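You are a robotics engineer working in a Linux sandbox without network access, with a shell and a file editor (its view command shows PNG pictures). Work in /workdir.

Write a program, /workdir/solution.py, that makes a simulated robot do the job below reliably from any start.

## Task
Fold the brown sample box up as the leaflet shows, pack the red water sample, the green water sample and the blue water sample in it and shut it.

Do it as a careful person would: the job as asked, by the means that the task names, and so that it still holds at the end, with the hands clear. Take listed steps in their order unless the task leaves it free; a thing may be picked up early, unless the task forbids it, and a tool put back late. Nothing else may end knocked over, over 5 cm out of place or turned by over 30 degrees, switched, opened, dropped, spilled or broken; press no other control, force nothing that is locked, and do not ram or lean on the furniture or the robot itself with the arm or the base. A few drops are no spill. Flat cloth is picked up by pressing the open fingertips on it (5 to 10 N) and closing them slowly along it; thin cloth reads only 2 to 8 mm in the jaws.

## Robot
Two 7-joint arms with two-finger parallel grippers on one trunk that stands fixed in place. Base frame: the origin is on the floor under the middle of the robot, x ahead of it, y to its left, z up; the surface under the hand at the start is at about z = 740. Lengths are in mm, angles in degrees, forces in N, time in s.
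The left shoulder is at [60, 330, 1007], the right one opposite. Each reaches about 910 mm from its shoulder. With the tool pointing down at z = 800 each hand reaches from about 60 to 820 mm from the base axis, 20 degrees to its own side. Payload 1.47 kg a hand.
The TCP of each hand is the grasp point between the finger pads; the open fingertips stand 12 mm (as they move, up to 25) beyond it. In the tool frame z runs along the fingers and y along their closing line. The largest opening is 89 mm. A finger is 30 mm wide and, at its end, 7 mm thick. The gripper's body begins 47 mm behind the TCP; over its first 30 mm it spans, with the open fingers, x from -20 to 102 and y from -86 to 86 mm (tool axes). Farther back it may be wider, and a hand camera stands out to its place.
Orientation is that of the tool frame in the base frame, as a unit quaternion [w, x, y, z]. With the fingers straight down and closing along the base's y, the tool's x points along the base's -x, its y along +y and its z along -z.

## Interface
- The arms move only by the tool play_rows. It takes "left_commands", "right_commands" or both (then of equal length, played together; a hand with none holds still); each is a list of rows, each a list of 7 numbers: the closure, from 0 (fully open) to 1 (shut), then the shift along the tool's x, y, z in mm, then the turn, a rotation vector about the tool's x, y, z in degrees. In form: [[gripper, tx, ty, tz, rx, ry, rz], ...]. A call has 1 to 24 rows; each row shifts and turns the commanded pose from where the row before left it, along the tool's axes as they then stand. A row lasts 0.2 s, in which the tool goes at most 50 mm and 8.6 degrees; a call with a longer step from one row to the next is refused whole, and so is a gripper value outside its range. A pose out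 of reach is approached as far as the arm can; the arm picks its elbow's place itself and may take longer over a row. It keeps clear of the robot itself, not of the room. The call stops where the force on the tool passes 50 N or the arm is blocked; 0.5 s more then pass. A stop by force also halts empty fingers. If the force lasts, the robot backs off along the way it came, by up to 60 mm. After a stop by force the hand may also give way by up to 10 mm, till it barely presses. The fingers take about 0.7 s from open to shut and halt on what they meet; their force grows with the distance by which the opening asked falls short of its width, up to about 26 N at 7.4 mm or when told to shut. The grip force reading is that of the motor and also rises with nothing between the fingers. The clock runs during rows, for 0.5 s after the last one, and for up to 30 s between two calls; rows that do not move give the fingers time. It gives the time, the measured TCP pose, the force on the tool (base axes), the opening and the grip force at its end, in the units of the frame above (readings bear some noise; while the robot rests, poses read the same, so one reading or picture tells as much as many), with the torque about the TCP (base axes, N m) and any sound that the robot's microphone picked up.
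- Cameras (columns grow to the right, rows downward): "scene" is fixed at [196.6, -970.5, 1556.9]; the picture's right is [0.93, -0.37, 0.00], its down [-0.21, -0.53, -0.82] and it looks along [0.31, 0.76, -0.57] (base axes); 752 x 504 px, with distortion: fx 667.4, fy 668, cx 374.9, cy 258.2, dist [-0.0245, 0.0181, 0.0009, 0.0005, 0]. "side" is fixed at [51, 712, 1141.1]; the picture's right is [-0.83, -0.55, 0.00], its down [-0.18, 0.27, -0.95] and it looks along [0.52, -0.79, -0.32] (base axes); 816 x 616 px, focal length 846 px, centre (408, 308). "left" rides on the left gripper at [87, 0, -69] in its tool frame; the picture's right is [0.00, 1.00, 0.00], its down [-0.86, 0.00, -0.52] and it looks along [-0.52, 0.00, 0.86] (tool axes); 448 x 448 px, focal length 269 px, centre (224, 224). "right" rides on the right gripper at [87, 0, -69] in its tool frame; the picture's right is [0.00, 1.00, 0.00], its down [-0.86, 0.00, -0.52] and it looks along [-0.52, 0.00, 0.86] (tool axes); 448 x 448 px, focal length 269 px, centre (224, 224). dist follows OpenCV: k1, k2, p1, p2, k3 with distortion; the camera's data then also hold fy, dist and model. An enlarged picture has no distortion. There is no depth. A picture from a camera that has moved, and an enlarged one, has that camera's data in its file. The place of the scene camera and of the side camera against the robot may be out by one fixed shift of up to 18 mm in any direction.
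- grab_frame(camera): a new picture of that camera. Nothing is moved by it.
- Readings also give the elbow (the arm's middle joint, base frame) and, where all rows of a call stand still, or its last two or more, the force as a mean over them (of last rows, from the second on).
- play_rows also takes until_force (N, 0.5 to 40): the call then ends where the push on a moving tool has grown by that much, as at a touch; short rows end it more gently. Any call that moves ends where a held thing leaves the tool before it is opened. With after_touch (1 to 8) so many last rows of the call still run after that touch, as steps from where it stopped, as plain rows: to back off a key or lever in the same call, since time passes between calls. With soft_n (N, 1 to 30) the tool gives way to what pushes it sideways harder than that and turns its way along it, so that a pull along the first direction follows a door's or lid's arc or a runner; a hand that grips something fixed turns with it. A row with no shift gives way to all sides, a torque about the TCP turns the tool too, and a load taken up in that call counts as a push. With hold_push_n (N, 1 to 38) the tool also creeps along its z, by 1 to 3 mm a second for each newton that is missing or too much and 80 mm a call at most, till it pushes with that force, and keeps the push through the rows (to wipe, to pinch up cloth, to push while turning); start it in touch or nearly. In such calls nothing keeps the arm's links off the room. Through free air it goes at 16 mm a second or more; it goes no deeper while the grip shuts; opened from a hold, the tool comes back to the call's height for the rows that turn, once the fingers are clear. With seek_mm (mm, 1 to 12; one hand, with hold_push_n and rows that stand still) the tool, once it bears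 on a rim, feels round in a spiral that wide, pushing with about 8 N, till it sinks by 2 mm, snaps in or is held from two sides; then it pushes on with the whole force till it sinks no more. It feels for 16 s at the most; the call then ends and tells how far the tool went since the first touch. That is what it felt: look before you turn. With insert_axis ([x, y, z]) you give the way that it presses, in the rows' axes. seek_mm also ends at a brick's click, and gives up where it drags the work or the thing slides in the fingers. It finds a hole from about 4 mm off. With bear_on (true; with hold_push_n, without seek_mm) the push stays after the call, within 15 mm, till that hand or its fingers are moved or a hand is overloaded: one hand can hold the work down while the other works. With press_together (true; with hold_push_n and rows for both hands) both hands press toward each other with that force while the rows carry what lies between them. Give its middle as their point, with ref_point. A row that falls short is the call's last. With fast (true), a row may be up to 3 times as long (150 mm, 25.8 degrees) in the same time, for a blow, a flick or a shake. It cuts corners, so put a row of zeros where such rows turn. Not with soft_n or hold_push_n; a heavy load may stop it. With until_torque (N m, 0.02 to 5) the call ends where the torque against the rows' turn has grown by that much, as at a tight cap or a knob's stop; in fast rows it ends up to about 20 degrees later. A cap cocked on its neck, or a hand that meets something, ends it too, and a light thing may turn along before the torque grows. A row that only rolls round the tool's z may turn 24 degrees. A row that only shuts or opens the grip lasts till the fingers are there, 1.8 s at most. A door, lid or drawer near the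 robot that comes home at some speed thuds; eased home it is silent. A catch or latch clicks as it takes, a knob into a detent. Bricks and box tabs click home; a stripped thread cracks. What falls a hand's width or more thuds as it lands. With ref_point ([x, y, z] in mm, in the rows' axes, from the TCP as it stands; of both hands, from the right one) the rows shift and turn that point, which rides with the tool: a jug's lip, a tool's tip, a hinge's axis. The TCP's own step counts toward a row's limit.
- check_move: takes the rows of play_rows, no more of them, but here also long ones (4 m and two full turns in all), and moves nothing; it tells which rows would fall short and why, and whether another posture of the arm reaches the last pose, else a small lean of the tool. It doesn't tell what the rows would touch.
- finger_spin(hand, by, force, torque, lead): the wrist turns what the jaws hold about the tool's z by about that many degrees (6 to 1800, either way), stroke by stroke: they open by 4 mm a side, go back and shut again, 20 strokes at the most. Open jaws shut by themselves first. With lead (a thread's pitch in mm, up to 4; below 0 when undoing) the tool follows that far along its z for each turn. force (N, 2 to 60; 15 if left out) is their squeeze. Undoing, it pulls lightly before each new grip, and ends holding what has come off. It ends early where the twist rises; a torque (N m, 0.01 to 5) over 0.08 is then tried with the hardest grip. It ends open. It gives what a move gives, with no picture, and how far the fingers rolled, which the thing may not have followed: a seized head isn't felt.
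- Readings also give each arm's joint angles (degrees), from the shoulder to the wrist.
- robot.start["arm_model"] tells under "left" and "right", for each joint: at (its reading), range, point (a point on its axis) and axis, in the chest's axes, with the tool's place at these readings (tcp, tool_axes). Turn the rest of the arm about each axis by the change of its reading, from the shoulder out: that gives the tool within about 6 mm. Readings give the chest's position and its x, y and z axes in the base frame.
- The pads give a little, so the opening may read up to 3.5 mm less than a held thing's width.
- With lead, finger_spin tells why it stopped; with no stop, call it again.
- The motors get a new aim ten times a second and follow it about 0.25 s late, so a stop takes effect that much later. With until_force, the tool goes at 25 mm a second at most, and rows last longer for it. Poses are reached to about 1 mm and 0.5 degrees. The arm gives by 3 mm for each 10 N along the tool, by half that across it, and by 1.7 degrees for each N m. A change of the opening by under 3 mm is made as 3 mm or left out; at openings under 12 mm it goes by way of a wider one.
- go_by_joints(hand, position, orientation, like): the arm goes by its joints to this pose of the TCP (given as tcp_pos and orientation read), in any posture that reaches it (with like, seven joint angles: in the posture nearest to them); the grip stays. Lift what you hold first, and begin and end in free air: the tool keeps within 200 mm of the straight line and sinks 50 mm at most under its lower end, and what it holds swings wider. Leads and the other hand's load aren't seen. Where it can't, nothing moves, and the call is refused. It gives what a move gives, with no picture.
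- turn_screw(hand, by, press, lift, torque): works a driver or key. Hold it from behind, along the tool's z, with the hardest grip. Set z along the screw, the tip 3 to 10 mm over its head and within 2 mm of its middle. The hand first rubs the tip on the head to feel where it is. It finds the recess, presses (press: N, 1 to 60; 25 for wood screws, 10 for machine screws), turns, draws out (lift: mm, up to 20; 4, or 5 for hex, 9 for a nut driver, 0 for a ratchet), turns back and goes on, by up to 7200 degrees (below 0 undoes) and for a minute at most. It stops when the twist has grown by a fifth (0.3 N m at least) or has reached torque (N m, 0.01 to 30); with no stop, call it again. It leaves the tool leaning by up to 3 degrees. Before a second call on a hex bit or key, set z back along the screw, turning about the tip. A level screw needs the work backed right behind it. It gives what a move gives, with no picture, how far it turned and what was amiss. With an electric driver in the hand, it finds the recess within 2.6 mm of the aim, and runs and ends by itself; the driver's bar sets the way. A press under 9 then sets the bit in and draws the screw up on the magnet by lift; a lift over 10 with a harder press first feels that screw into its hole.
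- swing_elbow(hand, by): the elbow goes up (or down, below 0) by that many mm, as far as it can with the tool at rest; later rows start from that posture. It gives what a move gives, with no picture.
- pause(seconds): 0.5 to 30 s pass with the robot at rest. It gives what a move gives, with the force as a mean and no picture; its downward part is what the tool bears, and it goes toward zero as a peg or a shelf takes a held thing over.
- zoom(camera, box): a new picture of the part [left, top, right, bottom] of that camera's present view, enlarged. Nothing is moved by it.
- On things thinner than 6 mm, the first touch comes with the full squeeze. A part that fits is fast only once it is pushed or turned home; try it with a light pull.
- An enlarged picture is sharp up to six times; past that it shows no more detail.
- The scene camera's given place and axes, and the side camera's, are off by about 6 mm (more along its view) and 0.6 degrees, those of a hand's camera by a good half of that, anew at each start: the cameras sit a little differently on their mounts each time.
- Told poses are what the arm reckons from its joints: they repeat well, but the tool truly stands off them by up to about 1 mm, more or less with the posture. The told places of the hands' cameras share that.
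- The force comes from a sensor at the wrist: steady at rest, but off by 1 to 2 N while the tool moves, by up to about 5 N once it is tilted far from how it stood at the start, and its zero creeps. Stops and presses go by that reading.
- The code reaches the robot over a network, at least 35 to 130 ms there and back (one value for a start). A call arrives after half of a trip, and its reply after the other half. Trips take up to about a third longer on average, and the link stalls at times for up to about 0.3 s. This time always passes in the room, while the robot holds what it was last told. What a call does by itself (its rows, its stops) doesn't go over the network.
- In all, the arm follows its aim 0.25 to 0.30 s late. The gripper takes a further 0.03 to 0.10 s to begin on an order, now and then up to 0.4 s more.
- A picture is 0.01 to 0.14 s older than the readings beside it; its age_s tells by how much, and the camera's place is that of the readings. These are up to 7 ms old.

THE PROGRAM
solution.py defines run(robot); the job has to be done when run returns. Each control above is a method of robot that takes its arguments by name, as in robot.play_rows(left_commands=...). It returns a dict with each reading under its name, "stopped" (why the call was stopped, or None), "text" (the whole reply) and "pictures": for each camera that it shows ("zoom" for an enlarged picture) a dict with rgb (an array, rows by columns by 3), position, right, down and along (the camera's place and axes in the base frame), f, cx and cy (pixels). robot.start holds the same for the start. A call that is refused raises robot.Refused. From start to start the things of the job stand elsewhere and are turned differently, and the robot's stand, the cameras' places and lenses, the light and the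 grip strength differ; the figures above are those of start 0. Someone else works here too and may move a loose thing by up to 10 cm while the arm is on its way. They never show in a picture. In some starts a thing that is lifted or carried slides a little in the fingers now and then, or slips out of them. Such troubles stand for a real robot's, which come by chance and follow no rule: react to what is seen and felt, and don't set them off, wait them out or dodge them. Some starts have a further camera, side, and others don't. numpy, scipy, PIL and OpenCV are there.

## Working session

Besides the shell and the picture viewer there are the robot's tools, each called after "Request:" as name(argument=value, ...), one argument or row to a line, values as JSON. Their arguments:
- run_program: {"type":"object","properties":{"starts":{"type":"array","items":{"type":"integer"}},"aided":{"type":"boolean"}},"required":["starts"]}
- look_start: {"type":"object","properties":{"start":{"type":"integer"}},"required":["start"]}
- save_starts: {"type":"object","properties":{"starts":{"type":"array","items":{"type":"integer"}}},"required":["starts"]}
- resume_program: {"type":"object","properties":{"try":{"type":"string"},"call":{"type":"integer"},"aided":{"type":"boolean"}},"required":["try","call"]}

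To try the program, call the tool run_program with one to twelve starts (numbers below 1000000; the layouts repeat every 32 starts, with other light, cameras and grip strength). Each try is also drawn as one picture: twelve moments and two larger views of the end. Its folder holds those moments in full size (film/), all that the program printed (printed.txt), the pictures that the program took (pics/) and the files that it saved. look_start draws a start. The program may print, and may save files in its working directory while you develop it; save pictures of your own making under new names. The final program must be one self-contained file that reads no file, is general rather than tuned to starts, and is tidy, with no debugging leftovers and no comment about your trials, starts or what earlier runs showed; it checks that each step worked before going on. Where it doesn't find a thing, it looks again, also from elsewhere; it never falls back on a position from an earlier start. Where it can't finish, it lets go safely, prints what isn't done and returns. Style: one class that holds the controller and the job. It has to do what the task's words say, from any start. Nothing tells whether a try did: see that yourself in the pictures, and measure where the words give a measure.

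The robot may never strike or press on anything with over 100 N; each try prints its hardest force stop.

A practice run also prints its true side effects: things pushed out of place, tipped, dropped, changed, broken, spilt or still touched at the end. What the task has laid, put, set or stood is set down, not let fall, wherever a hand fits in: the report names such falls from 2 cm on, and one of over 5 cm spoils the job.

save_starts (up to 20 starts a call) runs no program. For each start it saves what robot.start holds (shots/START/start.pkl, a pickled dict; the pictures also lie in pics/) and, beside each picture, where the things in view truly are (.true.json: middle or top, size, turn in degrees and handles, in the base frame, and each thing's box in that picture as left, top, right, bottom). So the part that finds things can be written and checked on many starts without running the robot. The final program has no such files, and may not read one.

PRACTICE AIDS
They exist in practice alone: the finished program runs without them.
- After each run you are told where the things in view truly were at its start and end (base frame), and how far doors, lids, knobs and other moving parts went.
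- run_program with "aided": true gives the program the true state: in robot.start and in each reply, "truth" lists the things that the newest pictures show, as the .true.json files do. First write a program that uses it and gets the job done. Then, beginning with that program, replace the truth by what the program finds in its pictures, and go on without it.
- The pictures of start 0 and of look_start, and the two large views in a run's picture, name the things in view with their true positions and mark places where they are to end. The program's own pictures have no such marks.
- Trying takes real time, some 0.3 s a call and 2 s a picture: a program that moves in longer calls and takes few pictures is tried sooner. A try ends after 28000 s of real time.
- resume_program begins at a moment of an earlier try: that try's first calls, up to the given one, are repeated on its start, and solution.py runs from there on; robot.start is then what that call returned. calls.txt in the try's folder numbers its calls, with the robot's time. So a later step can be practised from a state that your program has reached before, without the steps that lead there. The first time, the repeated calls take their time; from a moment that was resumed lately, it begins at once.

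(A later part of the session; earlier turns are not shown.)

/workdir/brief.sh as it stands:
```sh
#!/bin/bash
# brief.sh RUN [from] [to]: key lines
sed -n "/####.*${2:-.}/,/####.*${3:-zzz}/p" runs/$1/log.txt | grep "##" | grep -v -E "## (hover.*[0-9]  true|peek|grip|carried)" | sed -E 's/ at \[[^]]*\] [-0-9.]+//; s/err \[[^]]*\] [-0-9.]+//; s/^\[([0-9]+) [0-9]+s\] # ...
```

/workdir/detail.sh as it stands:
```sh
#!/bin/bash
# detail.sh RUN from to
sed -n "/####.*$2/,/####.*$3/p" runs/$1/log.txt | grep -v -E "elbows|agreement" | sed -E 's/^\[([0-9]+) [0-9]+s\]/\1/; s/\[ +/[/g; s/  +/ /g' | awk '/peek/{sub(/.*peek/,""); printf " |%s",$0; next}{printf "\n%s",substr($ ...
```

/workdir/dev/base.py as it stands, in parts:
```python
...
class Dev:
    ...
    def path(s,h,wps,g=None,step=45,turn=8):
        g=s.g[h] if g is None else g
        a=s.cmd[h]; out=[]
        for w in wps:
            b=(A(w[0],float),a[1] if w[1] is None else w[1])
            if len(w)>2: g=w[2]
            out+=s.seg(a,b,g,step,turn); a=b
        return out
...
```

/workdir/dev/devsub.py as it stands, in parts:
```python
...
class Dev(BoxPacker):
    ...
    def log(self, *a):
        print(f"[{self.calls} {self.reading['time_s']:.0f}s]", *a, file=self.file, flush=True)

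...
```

```bash
cd /workdir && ./brief.sh 058_start55 "left side" ; ./detail.sh 058_start55 "wall top" zzz | grep -v "^$" | head -130
```

```text
13 left side;16 agreement 0.72 2.4 0.5;17 pair 23 left 1 right 83;36 check1 0.41 Ls=96 true Ls=94 Lf=-38 Lb=-38;36 slide the box;36 drag [352.4 -25.7 -97. ] -> [ 380. 0. -120.] ['green'];36 carry green (([ 516.3, -211.4]), np.float64(135.0)) -> (([580., 160.]), -18.103763034506628);51 UNTWIST [ -8.1 -46.7 -6.1 145.9 -4.3 81. 78.4] [ 2.3 21.6 51.5 122.1 -23.5 46.4 75.1] [ -8.1 -46.7 -6. 145.;53 agreement 0.48 2.2 0.2;62 check1 0.40 true Ls=90 Lf=-38 Lb=-38;62 right side;66 agreement 0.71 2.0 -0.3;67 pair 12 right 0 left 32;86 check1 0.42 Rs=95 true Ls=90 Rs=93 Lf=-38 Rf=-36 Lb=-38 Rb=-36;86 left back ear;89 agreement 0.81 2.1 -0.1;90 pair 30 left 1 right 46;96 STOP row 3 (right hand): the held thing left the tool; the commanded pose is now the measured one;100 check1 0.41 Lb=92 true Ls=87 Rs=93 Lf=-38 Rf=-36 Lb=90 Rb=-36;100 right back ear;105 agreement 0.83 2.4 0.1;106 pair 8 left 1 right 54;112 STOP row 3 (right hand): the held thing left the tool; the commanded pose is now the measured one;116 check1 0.40 Rb=95 true Ls=87 Rs=85 Lf=-38 Rf=-36 Lb=90 Rb=92;116 left front ear;119 agreement 0.81 1.4 0.2;120 pair 27 left 1 right 0;126 STOP row 3 (right hand): the held thing left the tool; the commanded pose is now the measured one;130 check1 0.39 Lf=91 true Ls=86 Rs=85 Lf=91 Rf=-36 Lb=90 Rb=92;130 right front ear;133 agreement 0.79 1.1 0.2;134 pair 29 left 1 right 46;140 STOP row 3 (right hand): the held thing left the tool; the commanded pose is now the measured one;144 check1 0.38 Rf=97 true Ls=86 Rs=76 Lf=91 Rf=98 Lb=89 Rb=92;144 inner wall;147 agreement 0.8 1.6 0.3;148 pair 18 left 1 right 23;165 check1 0.38 B=0 C=89 true Ls=86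 Rs=76 Lf=91 Rf=98 Lb=89 Rb=92 B=2 C=86;165 front wall;168 agreement 0.77 1.6 0.1;169 pair 10 left 1 right 23;188 check1 0.39 A=48 B=12 C=77 true Ls=86 Rs=76 Lf=91 Rf=98 Lb=89 Rb=92 A=50 B=2 C=86;188 wall top;191 agreement 0.65 2.7 0.1;192 pair 24 left 1 right 23;207 TROUBLE the inner wall binds;221 check3 0.37 A=50 B=17 C=73 true Ls=92 Rs=90 Lf=91 Rf=98 Lb=89 Rb=92 A=53 B=2 C=86;225 agreement 0.88 1.5 -0.1;226 pair 22 left 2 right 20;241 TROUBLE the inner wall binds;257 check3 0.38 A=51 B=16 C=73 true Ls=92 Rs=90 Lf=91 Rf=91 Lb=89 Rb=92 A=53 B=2 C=86;261 agreement 0.85 1.4 -0.1;262 pair 22 left 2 right 20;299 check3 0.38 A=51 B=37 C=84 true Ls=90 Rs=89 Lf=89 Rf=88 Lb=89 Rb=91 A=53 B=33 C=86;303 agreement 0.85 1.6 -0.0;304 pair 25 left 2 right 20;335 UNTWIST [ 62.1 -8.6 -47.1 108.6 -6.7 77.2 -143.2] [ 21.4 -4.4 -6.8 107.2 -0.8 77.2 -145.2] [ -17.5 -46.6 0;342 check3 0.38 A=52 B=38 C=77 true Ls=88 Rs=88 Lf=88 Rf=88 Lb=89 Rb=91 A=53 B=32 C=86;345 END ['wall top', 'left wing', 'right wing', 'flap', 'back wall', 'lid'];
188 #### fold the wall top
189 15 l tip [44.9 -81.8 111.6] e [-0.1 -0.6 -0. ] F [0.2 -1.3 0.2] w 88.9 88.9 g 0.0
189 15 r tip [0.2 45.1 94.9] e [0.2 0.4 -0.6] F [-0.7 1. -0.3] w 0.0 0.0 g 18.2
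191 ## hover at [405.5 12. ] -123.8 err [0.7 0. ] -0.3 true Ls=86 Rs=76 Lf=91 Rf=98 Lb=89 Rb=92 A=50 B=2 C=86
192 3 r tip [-0.2 45. 10.2] e [-0.2 0.4 -0.9] F [-0.8 0.6 -0.1] w 0.0 0.0 g 18.1
192 ## pair 24 left 1 right 23
193 5 r tip [-0.4 45. 4.9] e [-0.4 0.4 -6.2] F [8.7 -1.8 28.6] w 0.0 0.0 g 17.5
194 1 l tip [44.3 -82.4 106.4] e [-0.7 -1.2 0.4] F [0.1 -1.2 1. ] w 88.9 88.9 g 0.0
195 4 l tip [45.5 -67.1 40.6] e [0.5 -1. -0.4] F [0.1 -1.5 0.9] w 88.9 88.9 g 0.1
196 14 l tip [44.8 -51.8 56. ] e [-0.3 -1. 0.4] F [-0.5 -3.2 1.4] w 48.6 48.7 g 1.2
197 3 l tip [45.8 -53.2 44.9] e [0.8 -0.5 1.4] F [0.3 -2.7 3.6] w 40.0 40.0 g 2.1
198 3 l tip [46.2 -49.7 40.9] e [1. 3.5 11.5] F [-2.8 -2.3 22.7] w 38.7 35.0 g 7.4
203 3 l tip [46.6 -50.8 38.1] e [1.4 6.5 19. ] F [-7.2 -6.6 39.7] w 32.6 21.5 g 20.3
207 ## TROUBLE the inner wall binds
208 1 l tip [47.5 -52.3 39. ] e [0.5 -1.6 0.7] F [1.1 -2.7 -0.2] w 46.1 45.7 g 1.0
209 2 l tip [45.1 -57.6 82.4] e [-1.8 -6.3 -18.1] F [0. -1.1 0.7] w 45.4 45.7 g 0.1
210 3 r tip [0.1 44.7 83.1] e [2.7 -1.5 -12.4] F [-0.9 0.8 0.1] w 0.0 0.0 g 17.6
211 1 l tip [45.3 -57.6 100.1] e [0.2 0. 0.2] F [0.5 -1.5 0.3] w 45.4 45.7 g 0.1
211 1 r tip [-0.5 45.1 95.7] e [-0.6 0.3 0.2] F [-0.7 0.9 -0.3] w 0.0 0.0 g 18.7
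212 15 l tip [-129.3 -32.5 302.2] e [-0.6 0.9 -0.7] F [0.6 -0.8 0.1] w 88.9 88.9 g 0.1
212 15 r tip [186.7 177.2 303.1] e [-0.2 -1.1 0.4] F [-0.7 0.2 0.3] w 88.3 88.9 g 0.0
215 16 l tip [-201.7 -5.9 301.7] e [-0.7 1.1 -1.2] F [0.5 -0.5 -0.5] w 88.9 88.9 g 0.0
215 16 r tip [184.5 244.6 303.3] e [0.7 -0.4 0.6] F [-0.8 0.3 0.2] w 88.3 88.9 g 0.0
216 1 l tip [-200.7 -7.1 302.2] e [0.5 -0.3 -0.7] F [0.4 -0.6 0. ] w 88.9 88.9 g 0.1
216 1 r tip [183.8 244.4 303.2] e [-0. -0.6 0.5] F [-0.9 0. -0.1] w 88.3 88.9 g 0.0
219 11 l tip [-150.6 47. 303. ] e [-0.2 0.1 0.1] F [-0. -0.9 0.1] w 88.9 88.9 g 0.1
219 11 r tip [117.3 221.9 303.1] e [-0.1 -0.2 0.4] F [-0.8 0.1 0.1] w 88.3 88.9 g 0.1
221 ## check3 0.37 at [407.6 12.6] -123.2 A=50 B=17 C=73 err [0.8 0.3] -0.2 true Ls=92 Rs=90 Lf=91 Rf=98 Lb=89 Rb=9
222 5 l tip [-44.9 -79.7 111.2] e [0.2 1.4 -0.5] F [0.4 -0.2 0.7] w 88.9 88.9 g 0.0
222 5 r tip [0.5 39.1 99.8] e [0.6 0.5 1. ] F [-1. 0.5 -0.3] w 0.0 0.0 g 19.0
223 1 l tip [-45.2 -81.7 111.3] e [-0.2 -0.7 -0.5] F [0.7 -0.1 0.5] w 88.9 88.9 g 0.0
223 1 r tip [0.7 39. 98.6] e [0.7 0.4 -0.2] F [-1. 0.6 -0.3] w 0.0 0.0 g 19.4
225 ## hover at [407.6 12.6] -123.2 err [1. 0.2] -0.0 true Ls=92 Rs=90 Lf=91 Rf=98 Lb=89 Rb=92 A=53 B=2 C=86
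226 3 r tip [1.1 38.1 15.7] e [1.1 -0.4 -0.5] F [-0.9 0.6 -0.3] w 0.0 0.0 g 19.0
226 ## pair 22 left 2 right 20
227 5 r tip [-0.7 39. 12. ] e [-0.7 0.5 -4.2] F [8.6 -2.2 28.5] w 0.0 0.0 g 16.8
228 1 l tip [-44.6 -82.3 106. ] e [0.4 -1.2 -0.1] F [0.4 0.3 0.2] w 88.9 88.9 g 0.1
229 4 l tip [-44.8 -66.9 40.7] e [0.1 -0.8 -0.4] F [0.2 0. 0.2] w 88.9 88.9 g 0.0
230 14 l tip [-44. -51.1 56.2] e [1. -0.3 0.4] F [0.9 -2.1 1.8] w 49.6 48.7 g 0.6
231 3 l tip [-44.8 -54.6 43.3] e [0.1 -1.9 -0.1] F [-0.7 -2.2 0.4] w 38.4 40.0 g 1.2
232 3 l tip [-45.2 -55.7 28.9] e [0.1 -1.6 -0.9] F [0.2 -1.6 0.6] w 44.8 35.0 g 20.6
237 3 l tip [-45.3 -57.9 23.2] e [0.2 0.5 3.1] F [-1.4 -2.7 5.2] w 44.8 21.5 g 20.7
241 ## TROUBLE the inner wall binds
242 1 l tip [-45.9 -58.1 25.5] e [0.3 -0.1 0.3] F [0.9 -0.3 0.3] w 58.2 58.8 g 0.5
243 2 l tip [-45.8 -59.6 97.9] e [0.3 -1.4 -3.3] F [0.5 -0. 0.8] w 58.2 58.8 g 0.0
244 3 r tip [0.3 37.9 84.7] e [2.8 -2.3 -14.1] F [-0.6 0.5 -0.5] w 0.0 0.0 g 18.3
245 1 l tip [-46.1 -58.8 100.9] e [-0.3 0.9 -0.2] F [0.5 -0.3 -0.1] w 58.2 58.8 g 0.0
245 1 r tip [0.6 38.8 99. ] e [0.3 0.9 0.2] F [-0.7 0.5 -0.3] w 0.0 0.0 g 18.9
246 6 l tip [-140.4 -22.5 302.2] e [-0.6 1.1 -0.5] F [-0. -0.5 -0.3] w 88.3 88.9 g 0.1
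246 6 r tip [177.8 184.7 302.5] e [-0.4 0.4 -0.4] F [-0.8 0.1 0.1] w 88.9 88.9 g 0.0
249 16 l tip [-185.5 -14.3 301.9] e [-0.7 1.2 -0.8] F [0.1 -0.4 -0.1] w 88.3 88.9 g 0.1
249 16 r tip [201.4 236.2 303.4] e [0.8 0.6 0.5] F [-0.8 0.1 0.3] w 88.9 88.9 g 0.1
250 1 l tip [-184.7 -15.5 303. ] e [0.1 -0. 0.3] F [0.2 -0.5 -0.1] w 88.3 88.9 g 0.0
250 1 r tip [201.3 236.1 303.3] e [0.7 0.5 0.4] F [-0.8 0.1 0.5] w 88.9 88.9 g 0.2
253 11 l tip [-164.1 47.8 303. ] e [0.2 0.3 0.3] F [0.1 -0.5 0. ] w 88.3 88.9 g 0.0
253 11 r tip [104.1 223. 304.3] e [0.1 1. 1.4] F [-0.9 0.3 0.4] w 88.9 88.9 g 0.1
254 1 l tip [-164.1 47.5 302.8] e [0.2 -0. 0.1] F [0.2 -0.6 0. ] w 88.3 88.9 g 0.0
254 1 r tip [104.3 221.8 301.3] e [0.3 -0.2 -1.6] F [-1. 0.1 0.2] w 88.9 88.9 g 0.1
255 1 l tip [-164. 47.5 302.9] e [0.3 0. 0.2] F [-0. -0.5 0.1] w 88.3 88.9 g 0.0
255 1 r tip [104.3 221.6 303.3] e [0.4 -0.3 0.4] F [-1.1 0.2 0.1] w 88.9 88.9 g 0.1
257 ## check3 0.38 at [410.8 14.3] -123.0 A=51 B=16 C=73 err [1. 0.] -0.0 true Ls=92 Rs=90 Lf=91 Rf=91 Lb=89 Rb=92 
258 5 l tip [-44.5 -80.6 112.4] e [0.4 0.5 0.6] F [0.9 0.6 0.4] w 88.3 88.9 g 0.0
258 5 r tip [-0.9 37.3 101.2] e [-0.9 -1.3 2.2] F [-1. 1.1 0.1] w 0.0 0.0 g 17.3
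259 1 l tip [-44.5 -81.1 111.8] e [0.3 -0. -0. ] F [0.9 0.1 0.4] w 88.3 88.9 g 0.0
259 1 r tip [0.7 38.5 98.7] e [0.8 -0. -0.3] F [-0.5 0.6 0.3] w 0.0 0.0 g 18.0
261 ## hover at [410.8 14.3] -123.0 err [0.8 -0.1] -0.2 true Ls=92 Rs=90 Lf=91 Rf=91 Lb=89 Rb=92 A=53 B=2 C=86
262 3 r tip [-0.2 38.7 16.1] e [-0.1 0.2 -0.1] F [-1.1 1. -0.2] w 0.0 0.0 g 17.9
262 ## pair 22 left 2 right 20
263 5 r tip [-0.6 39. 12.1] e [-0.6 0.6 -4.2] F [8.6 -1.5 28.1] w 0.0 0.0 g 17.0
264 1 l tip [-44.3 -80.5 106.2] e [0.5 0.5 0.3] F [1. -0.2 0.5] w 88.3 88.9 g 0.1
265 4 l tip [-43.8 -65.7 41.5] e [1.1 0.3 0.6] F [0.2 -0.2 0.6] w 88.3 88.9 g 0.0
266 14 l tip [-44.1 -51.1 56.5] e [0.9 -0.3 0.8] F [1.1 -1.8 1.8] w 49.6 48.7 g 0.8
267 3 l tip [-44.4 -53. 43.8] e [0.6 -0.3 0.2] F [1.5 -2.3 1. ] w 40.0 40.0 g 0.9
268 3 l tip [-44.2 -54.1 29.1] e [0.9 -0.5 0.2] F [0.5 -1.5 2.8] w 34.6 35.0 g 1.1
269 3 l tip [-43.9 -56.3 20.8] e [1.1 1.9 2.3] F [0.5 -0.8 5.4] w 23.0 21.5 g 3.0
270 3 l tip [-44.4 -60.8 18.8] e [0.5 5.8 3.3] F [2. 8.1 1.5] w 15.7 2.0 g 17.1
272 3 r tip [1. 37.8 66.6] e [1.3 -0.9 -5.7] F [-0.9 0.4 -0.3] w 0.0 0.0 g 17.7
273 6 r tip [46.1 -68.9 88.6] e [-0.5 -0.4 0.5] F [-0.9 1.2 0.4] w 0.0 0.0 g 18.1
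274 3 r tip [46.3 -68.3 66.6] e [-0.4 -0.3 -0.8] F [-0.7 1. 0.6] w 0.0 0.0 g 17.8
275 7 r tip [46.4 -67.9 59.7] e [0. 0. 0.] F [-0.6 2. 0.5] w 0.0 0.0 g 17.9
276 2 l tip [-43.8 -66.9 16.7] e [1. 0. 4.] F [0.6 -3.3 8. ] w 9.3 2.0 g 12.4
276 2 r tip [45.7 -67.4 58.3] e [-0.6 -0. 1.6] F [0.1 1.6 5.5] w 0.0 0.0 g 17.9
277 2 l tip [-43.8 -66.7 16.6] e [1. 0.3 6.9] F [1.2 -6.5 15.3] w 9.3 2.0 g 12.8
277 2 r tip [45.1 -65.8 56.4] e [-1.1 1. 2.6] F [-1.2 3.6 4.7] w 0.0 0.0 g 17.3
278 2 l tip [-44. -66.4 15.4] e [0.8 0.5 8.3] F [0.8 -7.2 17. ] w 9.3 2.0 g 13.6
278 2 r tip [45. -64.5 53.7] e [-1.2 1.2 2.9] F [-1. 4. 4.9] w 0.0 0.0 g 17.7
279 2 l tip [-44.1 -66.6 12.8] e [0.7 0.3 7.8] F [1.1 -7.5 17.4] w 9.3 2.0 g 13.1
279 2 r tip [44.7 -62.9 50.3] e [-1.5 1.5 2.6] F [0.2 4.7 6.1] w 0.0 0.0 g 17.8
280 1 l tip [-44.1 -66.3 11. ] e [0.7 0.7 7.9] F [1.4 -7.2 17.3] w 9.3 2.0 g 13.1
280 2 r tip [44.3 -61.6 48. ] e [-1.9 1.5 3.2] F [-1.5 4.5 5.6] w 0.0 0.0 g 17.7
281 2 l tip [-44.5 -66.1 9.1] e [0.3 0.9 8.1] F [1.3 -7.1 17.8] w 9.3 2.0 g 13.6
281 2 r tip [44.9 -59.6 44.8] e [-1.3 2.1 3. ] F [-1. 4.6 6.3] w 0.0 0.0 g 17.9
282 1 l tip [-44.4 -65.9 8.8] e [0.4 1. 9.6] F [0.1 -9. 22.1] w 9.3 2.0 g 13.4
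282 2 r tip [44.6 -58.4 42.6] e [-1.6 1.9 3.8] F [-1.5 5.2 7.9] w 0.0 0.0 g 18.2
283 1 l tip [-44.4 -65.7 8.8] e [0.4 1.2 10.2] F [-0.1 -9. 21.8] w 9.3 2.0 g 13.6
283 2 r tip [45. -56.7 38.9] e [-1.3 2. 3.1] F [0.1 5. 5.9] w 0.0 0.0 g 17.6
284 1 l tip [-44.5 -65.6 8.7] e [0.3 1.3 10.7] F [-0. -8.6 21.9] w 9.3 2.0 g 14.1
284 2 r tip [44.4 -55.4 36.4] e [-1.8 1.8 3.6] F [-1.7 4.1 5.5] w 0.0 0.0 g 17.8
285 1 l tip [-44.4 -65.6 8.6] e [0.4 1.3 11.3] F [0.7 -8.4 24.3] w 9.3 2.0 g 13.4
285 2 r tip [44.9 -53.7 32.2] e [-1.3 2.2 2.4] F [-0.5 4.8 4.5] w 0.0 0.0 g 17.7
286 5 l tip [-43.3 -65.1 9.5] e [1. 0.4 1. ] F [0.9 -0. -0.5] w 24.0 24.0 g 0.7
287 4 r tip [46.4 -68.5 67.3] e [-0.2 -0.3 -0.2] F [-1. 1.1 0. ] w 0.0 0.0 g 17.9
288 2 l tip [-43.4 -66.3 96.2] e [1. -0.8 0.8] F [1.1 0.1 -0.2] w 25.0 24.0 g 1.8
288 2 r tip [46.5 -68.6 115. ] e [-0.1 -0.4 -0. ] F [-1.1 1.3 0.1] w 0.0 0.0 g 17.7
289 5 l tip [-150.5 -26.1 304.1] e [0.3 -0.4 1.4] F [0. -0.6 -0.1] w 88.3 88.9 g 0.0
289 5 r tip [168.2 181.3 301.3] e [0.5 -0.2 -1.6] F [-1.6 0.6 0.6] w 88.9 88.9 g 0.0
290 1 l tip [-150.1 -26.1 304. ] e [0.7 -0.5 1.3] F [0.1 -0.4 -0.3] w 88.3 88.9 g 0.0
290 1 r tip [167.7 181.7 303. ] e [-0.1 0.2 0.1] F [-0.6 0.4 0.4] w 88.9 88.9 g 0.0
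291 1 l tip [-149.8 -25. 302.8] e [1. 0.6 0.1] F [0.1 -0.9 -0.2] w 88.3 88.9 g 0.1
291 1 r tip [168.1 181.6 303. ] e [0.4 0.1 0.1] F [-0.8 0.1 0.6] w 88.9 88.9 g 0.0
294 16 l tip [-180.5 -25.8 303.5] e [-0.1 0.4 0.8] F [0.4 -0.4 -0.7] w 88.3 88.9 g 0.1
294 16 r tip [201.1 231.4 302.7] e [0.1 0.2 -0.2] F [-0.8 -0.4 -0.1] w 88.9 88.9 g 0.1
297 11 l tip [-158.5 35.5 302.3] e [-0.2 0.2 -0.4] F [0.3 -0.3 -0.5] w 88.3 88.9 g 0.0
297 11 r tip [107.3 214.1 302.6] e [0.3 -0.2 -0.3] F [-0.8 -0.2 0.4] w 88.9 88.9 g 0.0
299 ## check3 0.38 at [432.7 48.8] -124.0 A=51 B=37 C=84 err [1. 0.1] -0.0 true Ls=90 Rs=89 Lf=89 Rf=88 Lb=89 Rb=91
300 5 l tip [-44.9 -79.9 105.9] e [0. 1.1 -0. ] F [0.6 0.3 0.5] w 88.3 88.9 g 0.1
300 5 r tip [1.8 37.9 76.5] e [1.6 -0.7 -0.8] F [-1.1 0.4 -0.5] w 0.0 0.0 g 17.9
301 1 l tip [-44.9 -79.8 105.8] e [0. 1.3 -0. ] F [0.8 0.2 0.3] w 88.3 88.9 g 0.2
301 1 r tip [-0.1 38.7 77.7] e [0.1 0.3 0.3] F [-0.6 0.5 -0.2] w 0.0 0.0 g 17.2
303 ## hover at [432.7 48.8] -124.0 err [0.9 0.2] 0.1 true Ls=90 Rs=89 Lf=89 Rf=88 Lb=89 Rb=91 A=53 B=33 C=86
304 3 r tip [-0.6 38.4 17.2] e [-0.5 0. 0.9] F [-1.1 0.9 0.5] w 0.0 0.0 g 17.7
304 ## pair 25 left 2 right 20
305 5 r tip [-1.7 39.4 11.9] e [-1.6 1. -4.4] F [9.9 -1.5 29. ] w 0.0 0.0 g 17.1
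306 1 l tip [-44.7 -80.6 106.6] e [0.2 0.4 0.8] F [0.9 0.6 0.5] w 88.3 88.9 g 0.0
307 4 l tip [-45.1 -64.6 40.9] e [-0.2 1.4 0.1] F [0.6 -0.1 1. ] w 88.3 88.9 g 0.0
308 14 l tip [-45.6 -49.9 55.9] e [-0.5 0.8 0.3] F [1.1 -1.9 1.8] w 48.6 48.7 g 0.6
309 3 l tip [-45.6 -52.7 43. ] e [-0.3 0.1 -0.6] F [0.9 -2.3 1.7] w 41.6 40.0 g 1.3
310 3 l tip [-45.7 -53.8 28.9] e [-0.5 -0.2 0. ] F [0.6 -3. 3. ] w 35.2 35.0 g 1.6
311 3 l tip [-45.4 -56.7 19.4] e [-0.2 1.5 0.9] F [0.1 -0.7 3.2] w 22.4 21.5 g 1.0
312 3 l tip [-45.2 -62.4 16.3] e [-0.2 4.4 0.7] F [1.6 8.4 0. ] w 9.3 2.0 g 15.7
```

```bash
cd /workdir && cat > dev/latch.py <<'E'
import re, sys, glob
import numpy as np
def parse(l):
    m = re.match(r"\[(\d+) \d+s\]\s+(\d+) ([lr]) tip \[(.*?)\] e \[(.*?)\] F \[(.*?)\] w (\S+) (\S+) g (\S+)", l)
    if m:
        v = lambda s: np.array(s.split(), float)
        return dict(c=int(m[1]), n=int(m[2]), h=m[3], tip=v(m[4]), e=v(m[5]), F=v(m[6]), w=float(m[7]), a=float(m[8]), g=float(m[9]))
np.set_printoptions(precision=1, suppress=True)
for run in sys.argv[1:]:
    t = open(run + "/log.txt").read()
    m = re.search(r"fold the wall top(.*?)(####|## END)", t, re.S)
    if not m: continue
    for part in m[1].split("## pair")[1:]:
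        head = part.split("\n")[0].split()
        wk = head[1][0]
        lines = part.split("\n")
        rows = [(k, parse(l)) for k, l in enumerate(lines) if parse(l)]
        click = next((k for k, l in enumerate(lines) if "click" in l), None)
        pin = [r for k, r in rows if r["h"] == wk and r["a"] == 2.0]
        out = f"{run[5:]:13s} {wk}{head[2]}"
        if not pin:
            print(out, "no pinch", [l[-40:] for l in lines if "TROUBLE" in l]); continue
        both = [(k, r) for k, r in rows if r["h"] != wk and r["c"] in [p["c"] for p in pin[1:]] and (click is None or k < click)]
        if not both:
            print(out, "no press", [l[-40:] for l in lines if "TROUBLE" in l]); continue
        touch = next(r for k, r in rows if r["h"] != wk and r["c"] == both[0][1]["c"] - 1)
        last = both[-1][1]; p = next(p for p in pin if p["c"] == last["c"])
        print(out, f"w{pin[0]['w']:.0f} y{pin[1]['tip'][1]:.1f} touch {touch['tip']} n{len(both)} end {last['tip'][1:]} F{last['F']} pinchF{p['F'][1:]} z{p['tip'][2]:.0f}", "CLICK" if click else "---")
E
python3 dev/latch.py runs/055_* runs/057_* runs/058_* | sed -E 's/\[ +/[/g; s/  +/ /g'
```

```text
055_start1 l1 w18 y-67.0 touch [-51.1 -66.8 53.3] n7 end [-66.5 49. ] F[0.9 3.1 21.1] pinchF[1. 19.4] z15 CLICK
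055_start10 r2 w16 y-67.8 touch [44. -70.5 57.5] n10 end [-72. 54.7] F[0.5 4.6 30. ] pinchF[4.5 22.6] z14 CLICK
055_start12 l1 w13 y-67.3 touch [-50.7 -65.9 53. ] n9 end [-66.3 48.4] F[-0.3 1.7 23.4] pinchF[0.8 21.5] z17 CLICK
055_start13 l0 w13 y-66.4 touch [48.7 -61.6 53.6] n5 end [-60.2 51.4] F[1.1 -1.4 32.4] pinchF[-3.1 19. ] z13 CLICK
055_start15 l1 w12 y-66.3 touch [-50.2 -65.5 52.1] n10 end [-65.7 47.5] F[1.9 2.7 28.2] pinchF[1. 20.9] z15 CLICK
055_start7 l0 w11 y-67.1 touch [49.6 -62.9 54.1] n5 end [-62. 51.6] F[-2.9 -1.1 28.7] pinchF[-1.4 20.6] z14 CLICK
057_start32 r1 w12 y-68.7 touch [-47.5 -68.7 59.7] n10 end [-55.8 31.6] F[-3.7 5. 3.4] pinchF[-1.3 20.5] z11 ---
057_start32 r1 w10 y-66.8 touch [-49.1 -62.7 53.7] n5 end [-63.3 51.4] F[-7.7 3.7 23. ] pinchF[-2.6 18.4] z14 CLICK
057_start32 r1 no pinch []
057_start36 l1 w21 y-65.8 touch [-51. -64. 49.1] n7 end [-64.4 45. ] F[2. 2.5 21. ] pinchF[0.9 16.4] z9 CLICK
057_start36 l1 no pinch []
057_start45 l1 w15 y-66.7 touch [-48.3 -62.4 50.2] n6 end [-63.2 46.8] F[-0.5 4.7 21.4] pinchF[2.9 17.4] z16 CLICK
057_start45 l1 no pinch []
057_start46 l1 w12 y-67.8 touch [-46.5 -63.8 51.2] n10 end [-65.8 48.9] F[-0. 4.4 33.4] pinchF[4.1 21.7] z19 CLICK
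057_start46 l1 no pinch []
057_start48 r1 w16 y-65.0 touch [-49.7 -59.7 53.9] n7 end [-58.3 49.9] F[-11. 2.2 32.4] pinchF[-6.2 17.8] z13 CLICK
057_start48 r1 no pinch []
057_start49 l2 w19 y-66.9 touch [46.4 -68. 60.3] n10 end [-56.6 34.9] F[1.4 4.7 9.8] pinchF[-2.6 22.4] z8 ---
057_start49 l2 w9 y-65.5 touch [48.5 -61.1 54. ] n5 end [-61.8 51.3] F[2.8 3.3 26.8] pinchF[-1.2 15. ] z14 CLICK
057_start49 l2 no pinch []
057_start51 l2 w18 y-68.4 touch [42.1 -63.7 57.3] n6 end [-63.6 54.5] F[4.6 3. 25.8] pinchF[-5.7 19.1] z13 CLICK
057_start51 l2 no pinch []
057_start52 r1 w19 y-65.9 touch [-45.2 -61.6 60.1] n8 end [-61.8 57.7] F[-4.2 3.6 24.6] pinchF[-0.4 19.3] z17 CLICK
057_start52 r1 no pinch []
057_start53 l1 w11 y-66.3 touch [-50. -64.1 53.1] n10 end [-64.6 49.6] F[1.6 3.1 29.4] pinchF[2.2 22.6] z17 CLICK
057_start53 l1 no pinch []
058_start54 l2 w15 y-67.2 touch [41.7 -62.1 57.4] n7 end [-61.9 54.8] F[3.5 3.8 28.7] pinchF[-3.9 20.6] z14 CLICK
058_start55 l1 no pinch ['07 377s] ## TROUBLE the inner wall binds']
058_start55 l2 no pinch ['41 453s] ## TROUBLE the inner wall binds']
058_start55 l2 w16 y-66.9 touch [46.4 -67.9 59.7] n10 end [-53.7 32.2] F[-0.5 4.8 4.5] pinchF[-8.4 24.3] z9 ---
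058_start55 l2 w9 y-66.5 touch [45.9 -67.3 59.5] n10 end [-53.2 32.3] F[-1.4 5.1 4.6] pinchF[-7.5 22.3] z9 ---
058_start56 l1 w16 y-67.6 touch [-51.1 -66.6 53. ] n8 end [-66.8 48.4] F[1.4 3. 22.1] pinchF[1. 20.4] z17 CLICK
058_start57 l2 w18 y-65.4 touch [41.9 -61.7 58.2] n8 end [-61.6 55.5] F[5.3 3.5 32.9] pinchF[-3.9 19.9] z16 CLICK
058_start58 l1 w12 y-66.4 touch [-49.9 -65.5 52.3] n8 end [-65.8 47.5] F[1.8 2.6 22.5] pinchF[2.6 19.6] z16 CLICK
058_start59 l2 w15 y-64.8 touch [48.8 -60.8 53.8] n5 end [-60.3 51.4] F[6.6 3.1 28.4] pinchF[-3.8 19.3] z17 CLICK
058_start60 l2 w16 y-66.8 touch [49.3 -62.4 54.3] n6 end [-60.9 51.7] F[12.8 -0.5 34.9] pinchF[-7.5 21. ] z14 CLICK
058_start61 r1 w13 y-66.1 touch [-44.2 -63.8 59.8] n7 end [-63.5 57.3] F[-2.4 3.6 24.7] pinchF[-1.8 18.5] z14 CLICK
058_start62 l2 w15 y-66.8 touch [51.2 -64.9 52.7] n4 end [-64. 48.3] F[7. -0.4 21.1] pinchF[-6.8 17.6] z14 CLICK
058_start63 l1 w14 y-67.0 touch [-46.4 -69.1 59.7] n10 end [-58.2 35.8] F[-0.7 3.4 6.4] pinchF[-0.7 24.4] z16 ---
058_start63 l3 w9 y-66.7 touch [-47.6 -67.6 60.2] n10 end [-56.9 35. ] F[-0.8 5.2 7.7] pinchF[-0.7 23.4] z18 ---
058_start63 r0 w9 y-65.9 touch [42.9 -71.1 54.3] n8 end [-71.7 51.6] F[-2.9 2.5 23.3] pinchF[-0.3 21. ] z15 CLICK
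058_start68 l1 w17 y-66.9 touch [-50.8 -65.9 52.8] n8 end [-66.5 48.5] F[1.1 2.8 21. ] pinchF[2.5 21. ] z16 CLICK
058_start82 l1 w14 y-65.9 touch [-51.2 -65.1 53. ] n8 end [-65.7 48.3] F[0.8 2.6 21.6] pinchF[1.1 17.3] z11 CLICK
```

```bash
cd /workdir && cat > dev/bind.py <<'E'
import re, sys
sys.path.insert(0,'dev')
from latch import parse
E
sed -i 's/^for run in sys.argv\[1:\]:/for run in (sys.argv[1:] if __name__ == "__main__" else []):/' dev/latch.py
cat >> dev/bind.py <<'E'
for run in sys.argv[1:]:
    t = open(run + "/log.txt").read()
    m = re.search(r"fold the wall top(.*?)(####|## END)", t, re.S)
    if not m: continue
    parts = m[1].split("## pair")
    before = re.findall(r"true (.*)", parts[0])[-1]
    before = " ".join(x for x in before.split() if x[:2] in ("Ls","Rs","Lf","Rf") or x[0] in "ABC")
    lines = parts[1].split("\n"); wk = lines[0].split()[1][0]
    rows = [r for r in map(parse, lines) if r and r["h"] == wk and r["n"] == 3][:4]
    ears = re.findall(r"fold the (\w+) front ear.*?## pair \d+ (\w+) (\d)", t, re.S)
    print(run[5:], before, "x", round(rows[0]["tip"][0]), "|", " ".join(f"{r['c']-rows[0]['c']}:Fz{r['F'][2]:.0f},w{r['w']-r['a']:.0f}" for r in rows[1:]), [e[1][0]+e[2] for e in ears])
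E
python3 dev/bind.py runs/055_* runs/057_* runs/058_*
```

```text
055_start1 Ls=81 Rs=81 Lf=90 Rf=93 A=51 B=2 C=88 x 44 | 1:Fz5,w-1 2:Fz20,w7 4:Fz13,w16 ['l1', 'l1']
055_start10 Ls=82 Rs=80 Lf=91 Rf=90 A=51 B=7 C=86 x -45 | 1:Fz9,w-1 2:Fz29,w8 5:Fz4,w14 ['r1', 'r1']
055_start12 Ls=80 Rs=82 Lf=90 Rf=93 A=50 B=3 C=87 x 44 | 1:Fz6,w1 2:Fz24,w9 4:Fz9,w11 ['l1', 'l1']
055_start13 Ls=79 Rs=86 Lf=92 Rf=89 A=50 B=4 C=84 x -45 | 1:Fz0,w-2 3:Fz-0,w2 5:Fz-0,w11 ['l0', 'r0']
055_start15 Ls=84 Rs=82 Lf=90 Rf=93 A=50 B=3 C=85 x 44 | 1:Fz-0,w0 3:Fz16,w4 5:Fz6,w10 ['l1', 'l1']
055_start7 Ls=78 Rs=83 Lf=98 Rf=91 A=51 B=4 C=85 x -45 | 1:Fz4,w-1 3:Fz8,w1 4:Fz3,w9 ['r0', 'r0']
057_start32 Ls=83 Rs=78 Lf=93 Rf=91 A=50 B=3 C=87 x 46 | 1:Fz19,w2 3:Fz18,w7 5:Fz4,w10 ['r0', 'r0']
057_start36 Ls=78 Rs=81 Lf=91 Rf=91 A=51 B=5 C=84 x 45 | 1:Fz14,w2 3:Fz21,w10 6:Fz14,w19 ['l1', 'l1']
057_start45 Ls=80 Rs=84 Lf=89 Rf=92 A=51 B=7 C=85 x 45 | 1:Fz6,w1 2:Fz22,w9 5:Fz7,w13 ['r1', 'l1']
057_start46 Ls=79 Rs=84 Lf=92 Rf=91 A=51 B=8 C=84 x 46 | 1:Fz7,w1 2:Fz26,w9 5:Fz9,w10 ['r1', 'l1']
057_start48 Ls=76 Rs=83 Lf=98 Rf=93 A=50 B=3 C=85 x 45 | 1:Fz26,w4 6:Fz41,w12 8:Fz3,w14 ['r0', 'r0']
057_start49 Ls=84 Rs=84 Lf=92 Rf=91 A=51 B=3 C=88 x -46 | 1:Fz3,w1 2:Fz12,w5 3:Fz9,w17 ['l1', 'l1']
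057_start51 Ls=78 Rs=84 Lf=92 Rf=92 A=50 B=3 C=86 x -44 | 1:Fz17,w3 3:Fz11,w5 4:Fz6,w16 ['l1', 'l1']
057_start52 Ls=77 Rs=79 Lf=98 Rf=91 A=52 B=2 C=86 x 47 | 1:Fz26,w3 4:Fz14,w4 5:Fz14,w17 ['r0', 'r0']
057_start53 Ls=82 Rs=83 Lf=92 Rf=88 A=50 B=3 C=86 x 44 | 1:Fz4,w-1 2:Fz18,w4 4:Fz7,w9 ['l1', 'l1']
058_start54 Ls=82 Rs=76 Lf=91 Rf=98 A=50 B=2 C=86 x -46 | 1:Fz25,w4 4:Fz2,w3 6:Fz1,w13 ['l1', 'l1']
058_start55 Ls=86 Rs=76 Lf=91 Rf=98 A=50 B=2 C=86 x 46 | 1:Fz23,w4 6:Fz40,w11 ['l1', 'l1']
058_start56 Ls=80 Rs=83 Lf=89 Rf=92 A=51 B=3 C=86 x 44 | 1:Fz6,w0 2:Fz22,w7 4:Fz13,w14 ['l1', 'l1']
058_start57 Ls=83 Rs=85 Lf=90 Rf=92 A=50 C=88 x -46 | 1:Fz3,w0 2:Fz13,w4 3:Fz9,w16 ['l1', 'l1']
058_start58 Ls=80 Rs=83 Lf=92 Rf=92 A=50 B=2 C=86 x 45 | 1:Fz3,w0 3:Fz19,w6 5:Fz6,w10 ['l1', 'l1']
058_start59 Ls=79 Rs=76 Lf=92 Rf=76 A=51 C=86 x -46 | 1:Fz22,w2 3:Fz21,w12 6:Fz6,w13 ['l1', 'l1']
058_start60 Ls=85 Rs=85 Lf=91 Rf=92 A=50 B=2 C=84 x -44 | 1:Fz3,w1 2:Fz6,w1 3:Fz3,w14 ['l1', 'l1']
058_start61 Ls=77 Rs=80 Lf=77 Rf=93 A=51 B=3 C=86 x 47 | 1:Fz19,w2 3:Fz20,w9 5:Fz7,w11 ['r0', 'r0']
058_start62 Ls=84 Rs=76 Lf=92 Rf=97 A=50 B=2 C=85 x -45 | 1:Fz20,w4 4:Fz4,w1 5:Fz-0,w13 ['l1', 'l1']
058_start63 Ls=82 Rs=82 Lf=91 Rf=91 A=51 B=3 C=87 x 44 | 1:Fz0,w2 3:Fz11,w4 4:Fz6,w12 ['l1', 'l1']
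058_start68 Ls=79 Rs=83 Lf=90 Rf=92 A=51 B=4 C=88 x 44 | 1:Fz19,w2 3:Fz16,w4 5:Fz11,w15 ['l1', 'l1']
058_start82 Ls=81 Rs=84 Lf=88 Rf=93 A=51 B=3 C=86 x 44 | 1:Fz4,w1 2:Fz18,w6 4:Fz7,w12 ['l1', 'l1']
```

```bash
cd /workdir && cat > dev/ears.py <<'E'
import re, sys, pickle
sys.path.insert(0,'dev')
from latch import parse
import numpy as np
rows=[]
for run in sys.argv[1:]:
    t = open(run + "/log.txt").read()
    for m in re.finditer(r"####  fold the (\w+) (\w+) ear(.*?)(?=####)", t, re.S):
        S = m[1][0].upper(); body = m[3]
        est = re.findall(rf"check\d .*? {S}s=(\d+) err", t[:m.start()])[-1]
        tr = [dict(x.split("=") for x in l.split()) for l in re.findall(r"true (.*)", body)]
        p = re.search(r"## pair \d+ (\w+) (\d) \w+ (\d+)", body)
        if not p: continue
        rs = [r for r in map(parse, body.split("## pair")[1].split("\n")) if r and r["h"] == p[1][0]]
        sw = max(rs[:5], key=lambda r: abs(r["F"][0]))
        err = re.search(r"hover at .*? err \[(.*?)\]", body)[1]
        e = S + m[2][0]
        rows.append((e, int(tr[-1][S+'s']), f"{run[7:].replace('_start','/')} {p[1][0]}{p[2]} est{est} s{tr[0][S+'s']}>{tr[-1][S+'s']} e{tr[-1].get(e)} x{sw['tip'][0]:.0f} F{sw['F'][0]:.0f}"))
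for e in ("Lb","Rb","Lf","Rf"):
    print(e, "; ".join(r[2] for r in sorted(rows) if r[0]==e))
E
python3 dev/ears.py runs/058_*; ./detail.sh 058_start55 "right front ear" "inner wall" | head -22
```

```text
Lb 8/68 r1 est87 s87>79 e90 x-54 F1; 8/59 l1 est89 s87>80 e90 x-120 F0; 8/56 r1 est89 s87>81 e89 x-54 F1; 8/58 r1 est90 s87>81 e89 x-55 F0; 8/61 r0 est92 s90>83 e93 x-53 F1; 8/63 r1 est93 s90>83 e89 x-54 F1; 8/82 r1 est90 s88>83 e88 x-120 F-0; 8/54 l1 est94 s90>84 e91 x-68 F-0; 8/57 l1 est93 s90>84 e89 x-54 F0; 8/60 l1 est94 s90>84 e92 x-145 F-0; 8/62 l1 est95 s93>85 e89 x-52 F1; 8/55 l1 est96 s90>87 e90 x-52 F1
Rb 8/61 r0 est87 s87>80 e90 x54 F-0; 8/54 l1 est92 s91>81 e94 x54 F-1; 8/59 l1 est89 s89>81 e90 x54 F-0; 8/82 l1 est91 s92>81 e98 x53 F-1; 8/57 l1 est93 s92>83 e93 x53 F-1; 8/56 l1 est92 s92>84 e92 x52 F-0; 8/58 r1 est91 s91>84 e89 x54 F-1; 8/63 r1 est92 s91>84 e90 x68 F1; 8/68 r1 est93 s91>84 e90 x53 F-1; 8/55 l1 est95 s93>85 e92 x52 F-0; 8/62 r0 est94 s90>85 e91 x70 F0; 8/60 r0 est96 s94>86 e90 x67 F0
Lf 8/59 l1 est89 s80>79 e92 x-57 F1; 8/68 l1 est87 s79>79 e90 x-55 F0; 8/56 l1 est89 s81>80 e89 x-52 F1; 8/58 l1 est90 s81>80 e92 x-56 F1; 8/82 l1 est90 s83>81 e88 x-53 F1; 8/54 l1 est94 s84>82 e91 x-54 F0; 8/63 l1 est93 s83>82 e91 x-56 F1; 8/57 l1 est93 s84>83 e90 x-54 F0; 8/61 r0 est92 s83>83 e73 x-55 F1; 8/62 l1 est95 s85>84 e92 x-54 F1; 8/60 l1 est94 s84>85 e92 x-55 F0; 8/55 l1 est96 s87>86 e91 x-54 F1
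Rf 8/54 l1 est92 s81>74 e98 x56 F-2; 8/55 l1 est95 s85>76 e98 x53 F-2; 8/62 l1 est94 s85>76 e98 x54 F-2; 8/59 l1 est89 s81>77 e76 x56 F-0; 8/61 r0 est87 s80>80 e93 x56 F-0; 8/63 l1 est92 s84>82 e91 x129 F-0; 8/56 l1 est92 s84>83 e92 x104 F-1; 8/58 l1 est91 s84>83 e92 x55 F-1; 8/68 l1 est93 s84>83 e92 x56 F-0; 8/82 l1 est91 s81>84 e93 x55 F-1; 8/57 l1 est93 s83>85 e92 x132 F0; 8/60 l1 est96 s86>85 e92 x62 F1

130 #### fold the right front ear
131 6 l tip [130.9 -80.4 69.8] e [0.3 -0.3 -0.2] F [0.2 -0.6 0. ] w 0.0 0.0 g 17.5
131 6 r tip [-0.1 209.4 69.4] e [-0.1 -0.6 -0.5] F [-0.5 0.6 0.1] w 79.7 80.0 g 0.1
133 ## hover at [385.8 2.4] -121.3 err [0.7 -0.2] -0.2 true Ls=86 Rs=85 Lf=91 Rf=-36 Lb=90 Rb=92
134 3 r tip [0. 209. 6.2] e [-0.1 -1. -0.4] F [-0.4 0. -0.1] w 80.0 80.0 g 0.0
134 ## pair 29 left 1 right 46
135 5 r tip [-1.5 210.7 2.1] e [-1.4 0.8 -6.6] F [7.2 -3.1 22.8] w 85.8 80.0 g 12.5
136 2 l tip [131.6 -80.3 17.6] e [1. -0.2 -0.4] F [0.1 -1.1 0.5] w 0.0 0.0 g 17.1
137 22 l tip [53.4 -34.6 18.4] e [-0.7 -0.1 0.4] F [-2.1 -2.1 0.9] w 0.0 0.0 g 17.4
139 8 l tip [69. -81.9 18.2] e [-0.2 -0.1 0.2] F [0.2 -0.5 -0.1] w 0.0 0.0 g 17.0
140 2 l tip [69.6 -82.1 69.6] e [0. 0. 0.] F [0. -0.6 0.1] w 0.0 0.0 g 17.6
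140 3 r tip [0.9 208.2 47.2] e [0. 0. 0.] F [-0.5 0.6 0.1] w 79.7 80.0 g 0.0
140 ## STOP stopped in row 3 (right hand): the held thing left the tool; the commanded pose is now the measured one
141 1 r tip [0.3 207.9 68.9] e [-0.6 -0.2 -1.1] F [-0.7 0.4 0. ] w 79.7 80.0 g 0.0
142 5 l tip [-156.1 -68.8 303.8] e [0.2 -0.1 0.9] F [0.2 -0.5 0.1] w 88.9 88.9 g 0.0
142 5 r tip [168. 128.7 302. ] e [-0.1 -0.3 -0.9] F [-0.9 0.3 0.1] w 88.9 88.9 g 0.1
144 ## check1 0.38 at [400.7 12.4] -124.5 Rf=97 err [0.7 -0. ] -0.2 true Ls=86 Rs=76 Lf=91 Rf=98 Lb=89 Rb=92
144 #### fold the inner wall
```

```bash
cd /workdir && for r in 57 60 54 62 59; do ./detail.sh 058_start$r "right front ear" "inner wall" | grep -v "^$" | sed -n '4,13p' | grep -v "held thing" | cut -c1-150; grep -A40 "fold the right front ear" runs/058_start$r/log.txt | grep -m1 "## check" | cut -c1-80; echo; done; sed -n '144,147p' runs/058_start57/calls.txt | cut -c1-300
```

```text
142 ## hover at [474.5 1.3] -180.5 err [-0.1 -0.8] 0.1 true Ls=83 Rs=83 Lf=90 Rf=-31 Lb=89 Rb=93
143 3 r tip [0. 174.4 6.6] e [0. -0.5 0.1] F [-0.1 -0.1 0.2] w 79.7 80.0 g 0.0
143 ## pair 27 left 1 right 20
144 5 r tip [-1.7 174.2 3. ] e [-1.8 -0.8 -4.7] F [7.7 4.2 25.6] w 83.2 80.0 g 15.3
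145 2 l tip [132.4 -80.8 18.8] e [0.6 0.5 0.8] F [0.1 -0.1 0. ] w 0.0 0.0 g 22.6
146 22 l tip [47.1 -49. 18. ] e [0. 0. 0.] F [-0.1 0.2 0.3] w 0.0 0.0 g 22.4
146 ## STOP stopped in row 22 (right hand): the force on the tool passed its limit at 50 N (the readings are from a
146 ## TROUBLE the left hand is blocked
147 1 l tip [48.1 -50.4 16.3] e [1. -1.3 -1. ] F [-0.1 -1.6 0.4] w 13.5 14.0 g 0.1
148 2 l tip [48.6 -49.2 69.4] e [1.6 -0.2 -0.7] F [-0.1 -0.2 -0.2] w 14.0 14.0 g 0.0
[160 310s] ## check3 0.37  at [490.1 -29. ] -179.7 Rf=61 err [-0.3 -0.6] -0.1  t

116 ## hover at [408.9 -35.3] -118.9 err [-1.2 0.4] 0.1 true Ls=85 Rs=86 Lf=92 Rf=-38 Lb=92 Rb=90
117 3 r tip [-0. 209.7 6.4] e [-0. -0.3 -0.2] F [0.1 -0.3 0. ] w 80.0 80.0 g 0.1
117 ## pair 30 left 1 right 46
118 5 r tip [-1.6 211.9 2.6] e [-1.5 1.9 -5.2] F [8.3 -4.5 23.9] w 83.5 80.0 g 12.4
119 2 l tip [132. -79.3 17.7] e [0.3 -0.3 -0.3] F [-0. 0.2 0.4] w 0.0 0.0 g 23.0
120 21 l tip [62.1 -75.6 17.6] e [0. 0. 0.] F [0.8 -1. 0.6] w 0.0 0.0 g 23.0
120 ## STOP stopped in row 14 (right hand): the force on the tool passed its limit at 50 N (the readings are from a
120 ## TROUBLE the left hand is blocked
121 1 l tip [61.6 -75.5 16.8] e [-0.5 0.1 -0.1] F [-0.2 -0.8 0.5] w 13.7 14.0 g 0.1
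122 2 l tip [61. -75.4 70.7] e [-1.1 0.2 0.7] F [-0.4 0.1 0.5] w 14.0 14.0 g 0.1
[134 240s] ## check3 0.37  at [420.7 -36.6] -118.2 Rf=44 err [-0.7 -0.2] 0.1  tr

154 ## hover at [476.3 0.1] -180.3 err [0.7 0.2] -0.1 true Ls=82 Rs=81 Lf=91 Rf=-27 Lb=91 Rb=94
155 3 r tip [0. 210.4 6.5] e [0. 0.4 -0. ] F [-0.1 0.2 -0.1] w 79.9 80.0 g 0.1
155 ## pair 27 left 1 right 40
156 5 r tip [-1.5 210.1 2.1] e [-1.6 0.1 -5.9] F [6.7 3.9 25.1] w 84.0 80.0 g 14.9
157 2 l tip [132.4 -82.5 18. ] e [-0.1 -0.3 0. ] F [-0.1 0.3 0.8] w 0.0 0.0 g 19.1
158 22 l tip [55.9 -34.8 19. ] e [-0.1 -0.4 1. ] F [-1.7 -1.1 2.6] w 0.0 0.0 g 19.3
160 8 l tip [71.4 -82.4 18.1] e [0.2 -0.6 0.1] F [-0.3 0.5 0.6] w 0.0 0.0 g 19.4
161 2 l tip [71.6 -82.1 69.9] e [0. 0. 0.] F [0.2 0.2 0.5] w 0.0 0.0 g 19.2
161 3 r tip [2.3 210.4 50.7] e [0. 0. 0.] F [0. 0. -0.5] w 79.2 80.0 g 0.0
[165 290s] ## check1 0.34  at [489.   -2.5] -182.6 Rf=98 err [ 0.7 -0.2] -0.2  t

143 ## hover at [382.8 -2.9] -118.8 err [-0.5 0. ] 0.0 true Ls=84 Rs=85 Lf=92 Rf=-37 Lb=89 Rb=91
144 3 r tip [-0.4 210.1 6.7] e [-0.4 0.1 0.1] F [0.7 -0.3 0.4] w 80.0 80.0 g 0.0
144 ## pair 29 left 1 right 46
145 5 r tip [-0.7 211.7 1.7] e [-0.6 1.8 -7.2] F [7.9 -4.4 23.1] w 86.4 80.0 g 13.3
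146 2 l tip [133.5 -80. 18.1] e [0.8 -0.5 0.1] F [0.5 -0.3 0. ] w 0.0 0.0 g 11.5
147 21 l tip [54. -34.3 17.9] e [-0.7 0.2 -0.1] F [-1.7 -1.9 1.6] w 0.0 0.0 g 11.9
149 8 l tip [70.1 -82. 18.2] e [0.3 -0.3 0.2] F [0.2 0.1 -0.2] w 0.0 0.0 g 11.7
150 2 l tip [69.7 -82. 70. ] e [0. 0. 0.] F [0.1 -0. -0.1] w 0.0 0.0 g 12.5
150 3 r tip [0.6 207.9 46.5] e [0. 0. 0.] F [0.8 -0.2 -0.9] w 79.5 80.0 g 0.0
[154 283s] ## check1 0.36  at [402.2   4.3] -121.6 Rf=98 err [0.  0.7] -0.3  tru

132 ## hover at [475.4 0.3] -180.0 err [0.5 -0.9] -0.0 true Ls=79 Rs=81 Lf=92 Rf=-22 Lb=90 Rb=90
133 3 r tip [-0.4 209.9 6.9] e [-0.4 -0.2 0.3] F [-0.7 0.2 -0.2] w 80.0 80.0 g 0.1
133 ## pair 27 left 1 right 40
134 5 r tip [-1.6 210.2 2.4] e [-1.8 0.1 -5.4] F [7.1 3.6 24.7] w 83.5 80.0 g 14.8
135 2 l tip [130.3 -83.3 17.9] e [0.8 0.3 -0.1] F [0.2 -0. 0.3] w 0.0 0.0 g 21.2
136 21 l tip [56.1 -34.7 18.7] e [0.1 -0.2 0.7] F [-0.3 -1.2 0.2] w 0.0 0.0 g 21.5
138 8 l tip [71.4 -81.9 17.8] e [0.3 -0.1 -0.2] F [0.1 0.4 0.4] w 0.0 0.0 g 21.3
139 2 l tip [71.2 -81.4 69.6] e [0. 0. 0.] F [0. 0.7 -0.1] w 0.0 0.0 g 21.0
139 3 r tip [2. 210.7 28.1] e [0. 0. 0.] F [0.2 0.1 -0.5] w 80.9 80.0 g 0.2
[143 271s] ## check1 0.35  at [484.8 -28.3] -179.0 Rf=75 err [ 1.  -0.9] 0.0  tr

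144 281.7 s play_rows
145 282.8 s play_rows
146 287.6 s play_rows
147 288.6 s play_rows
```

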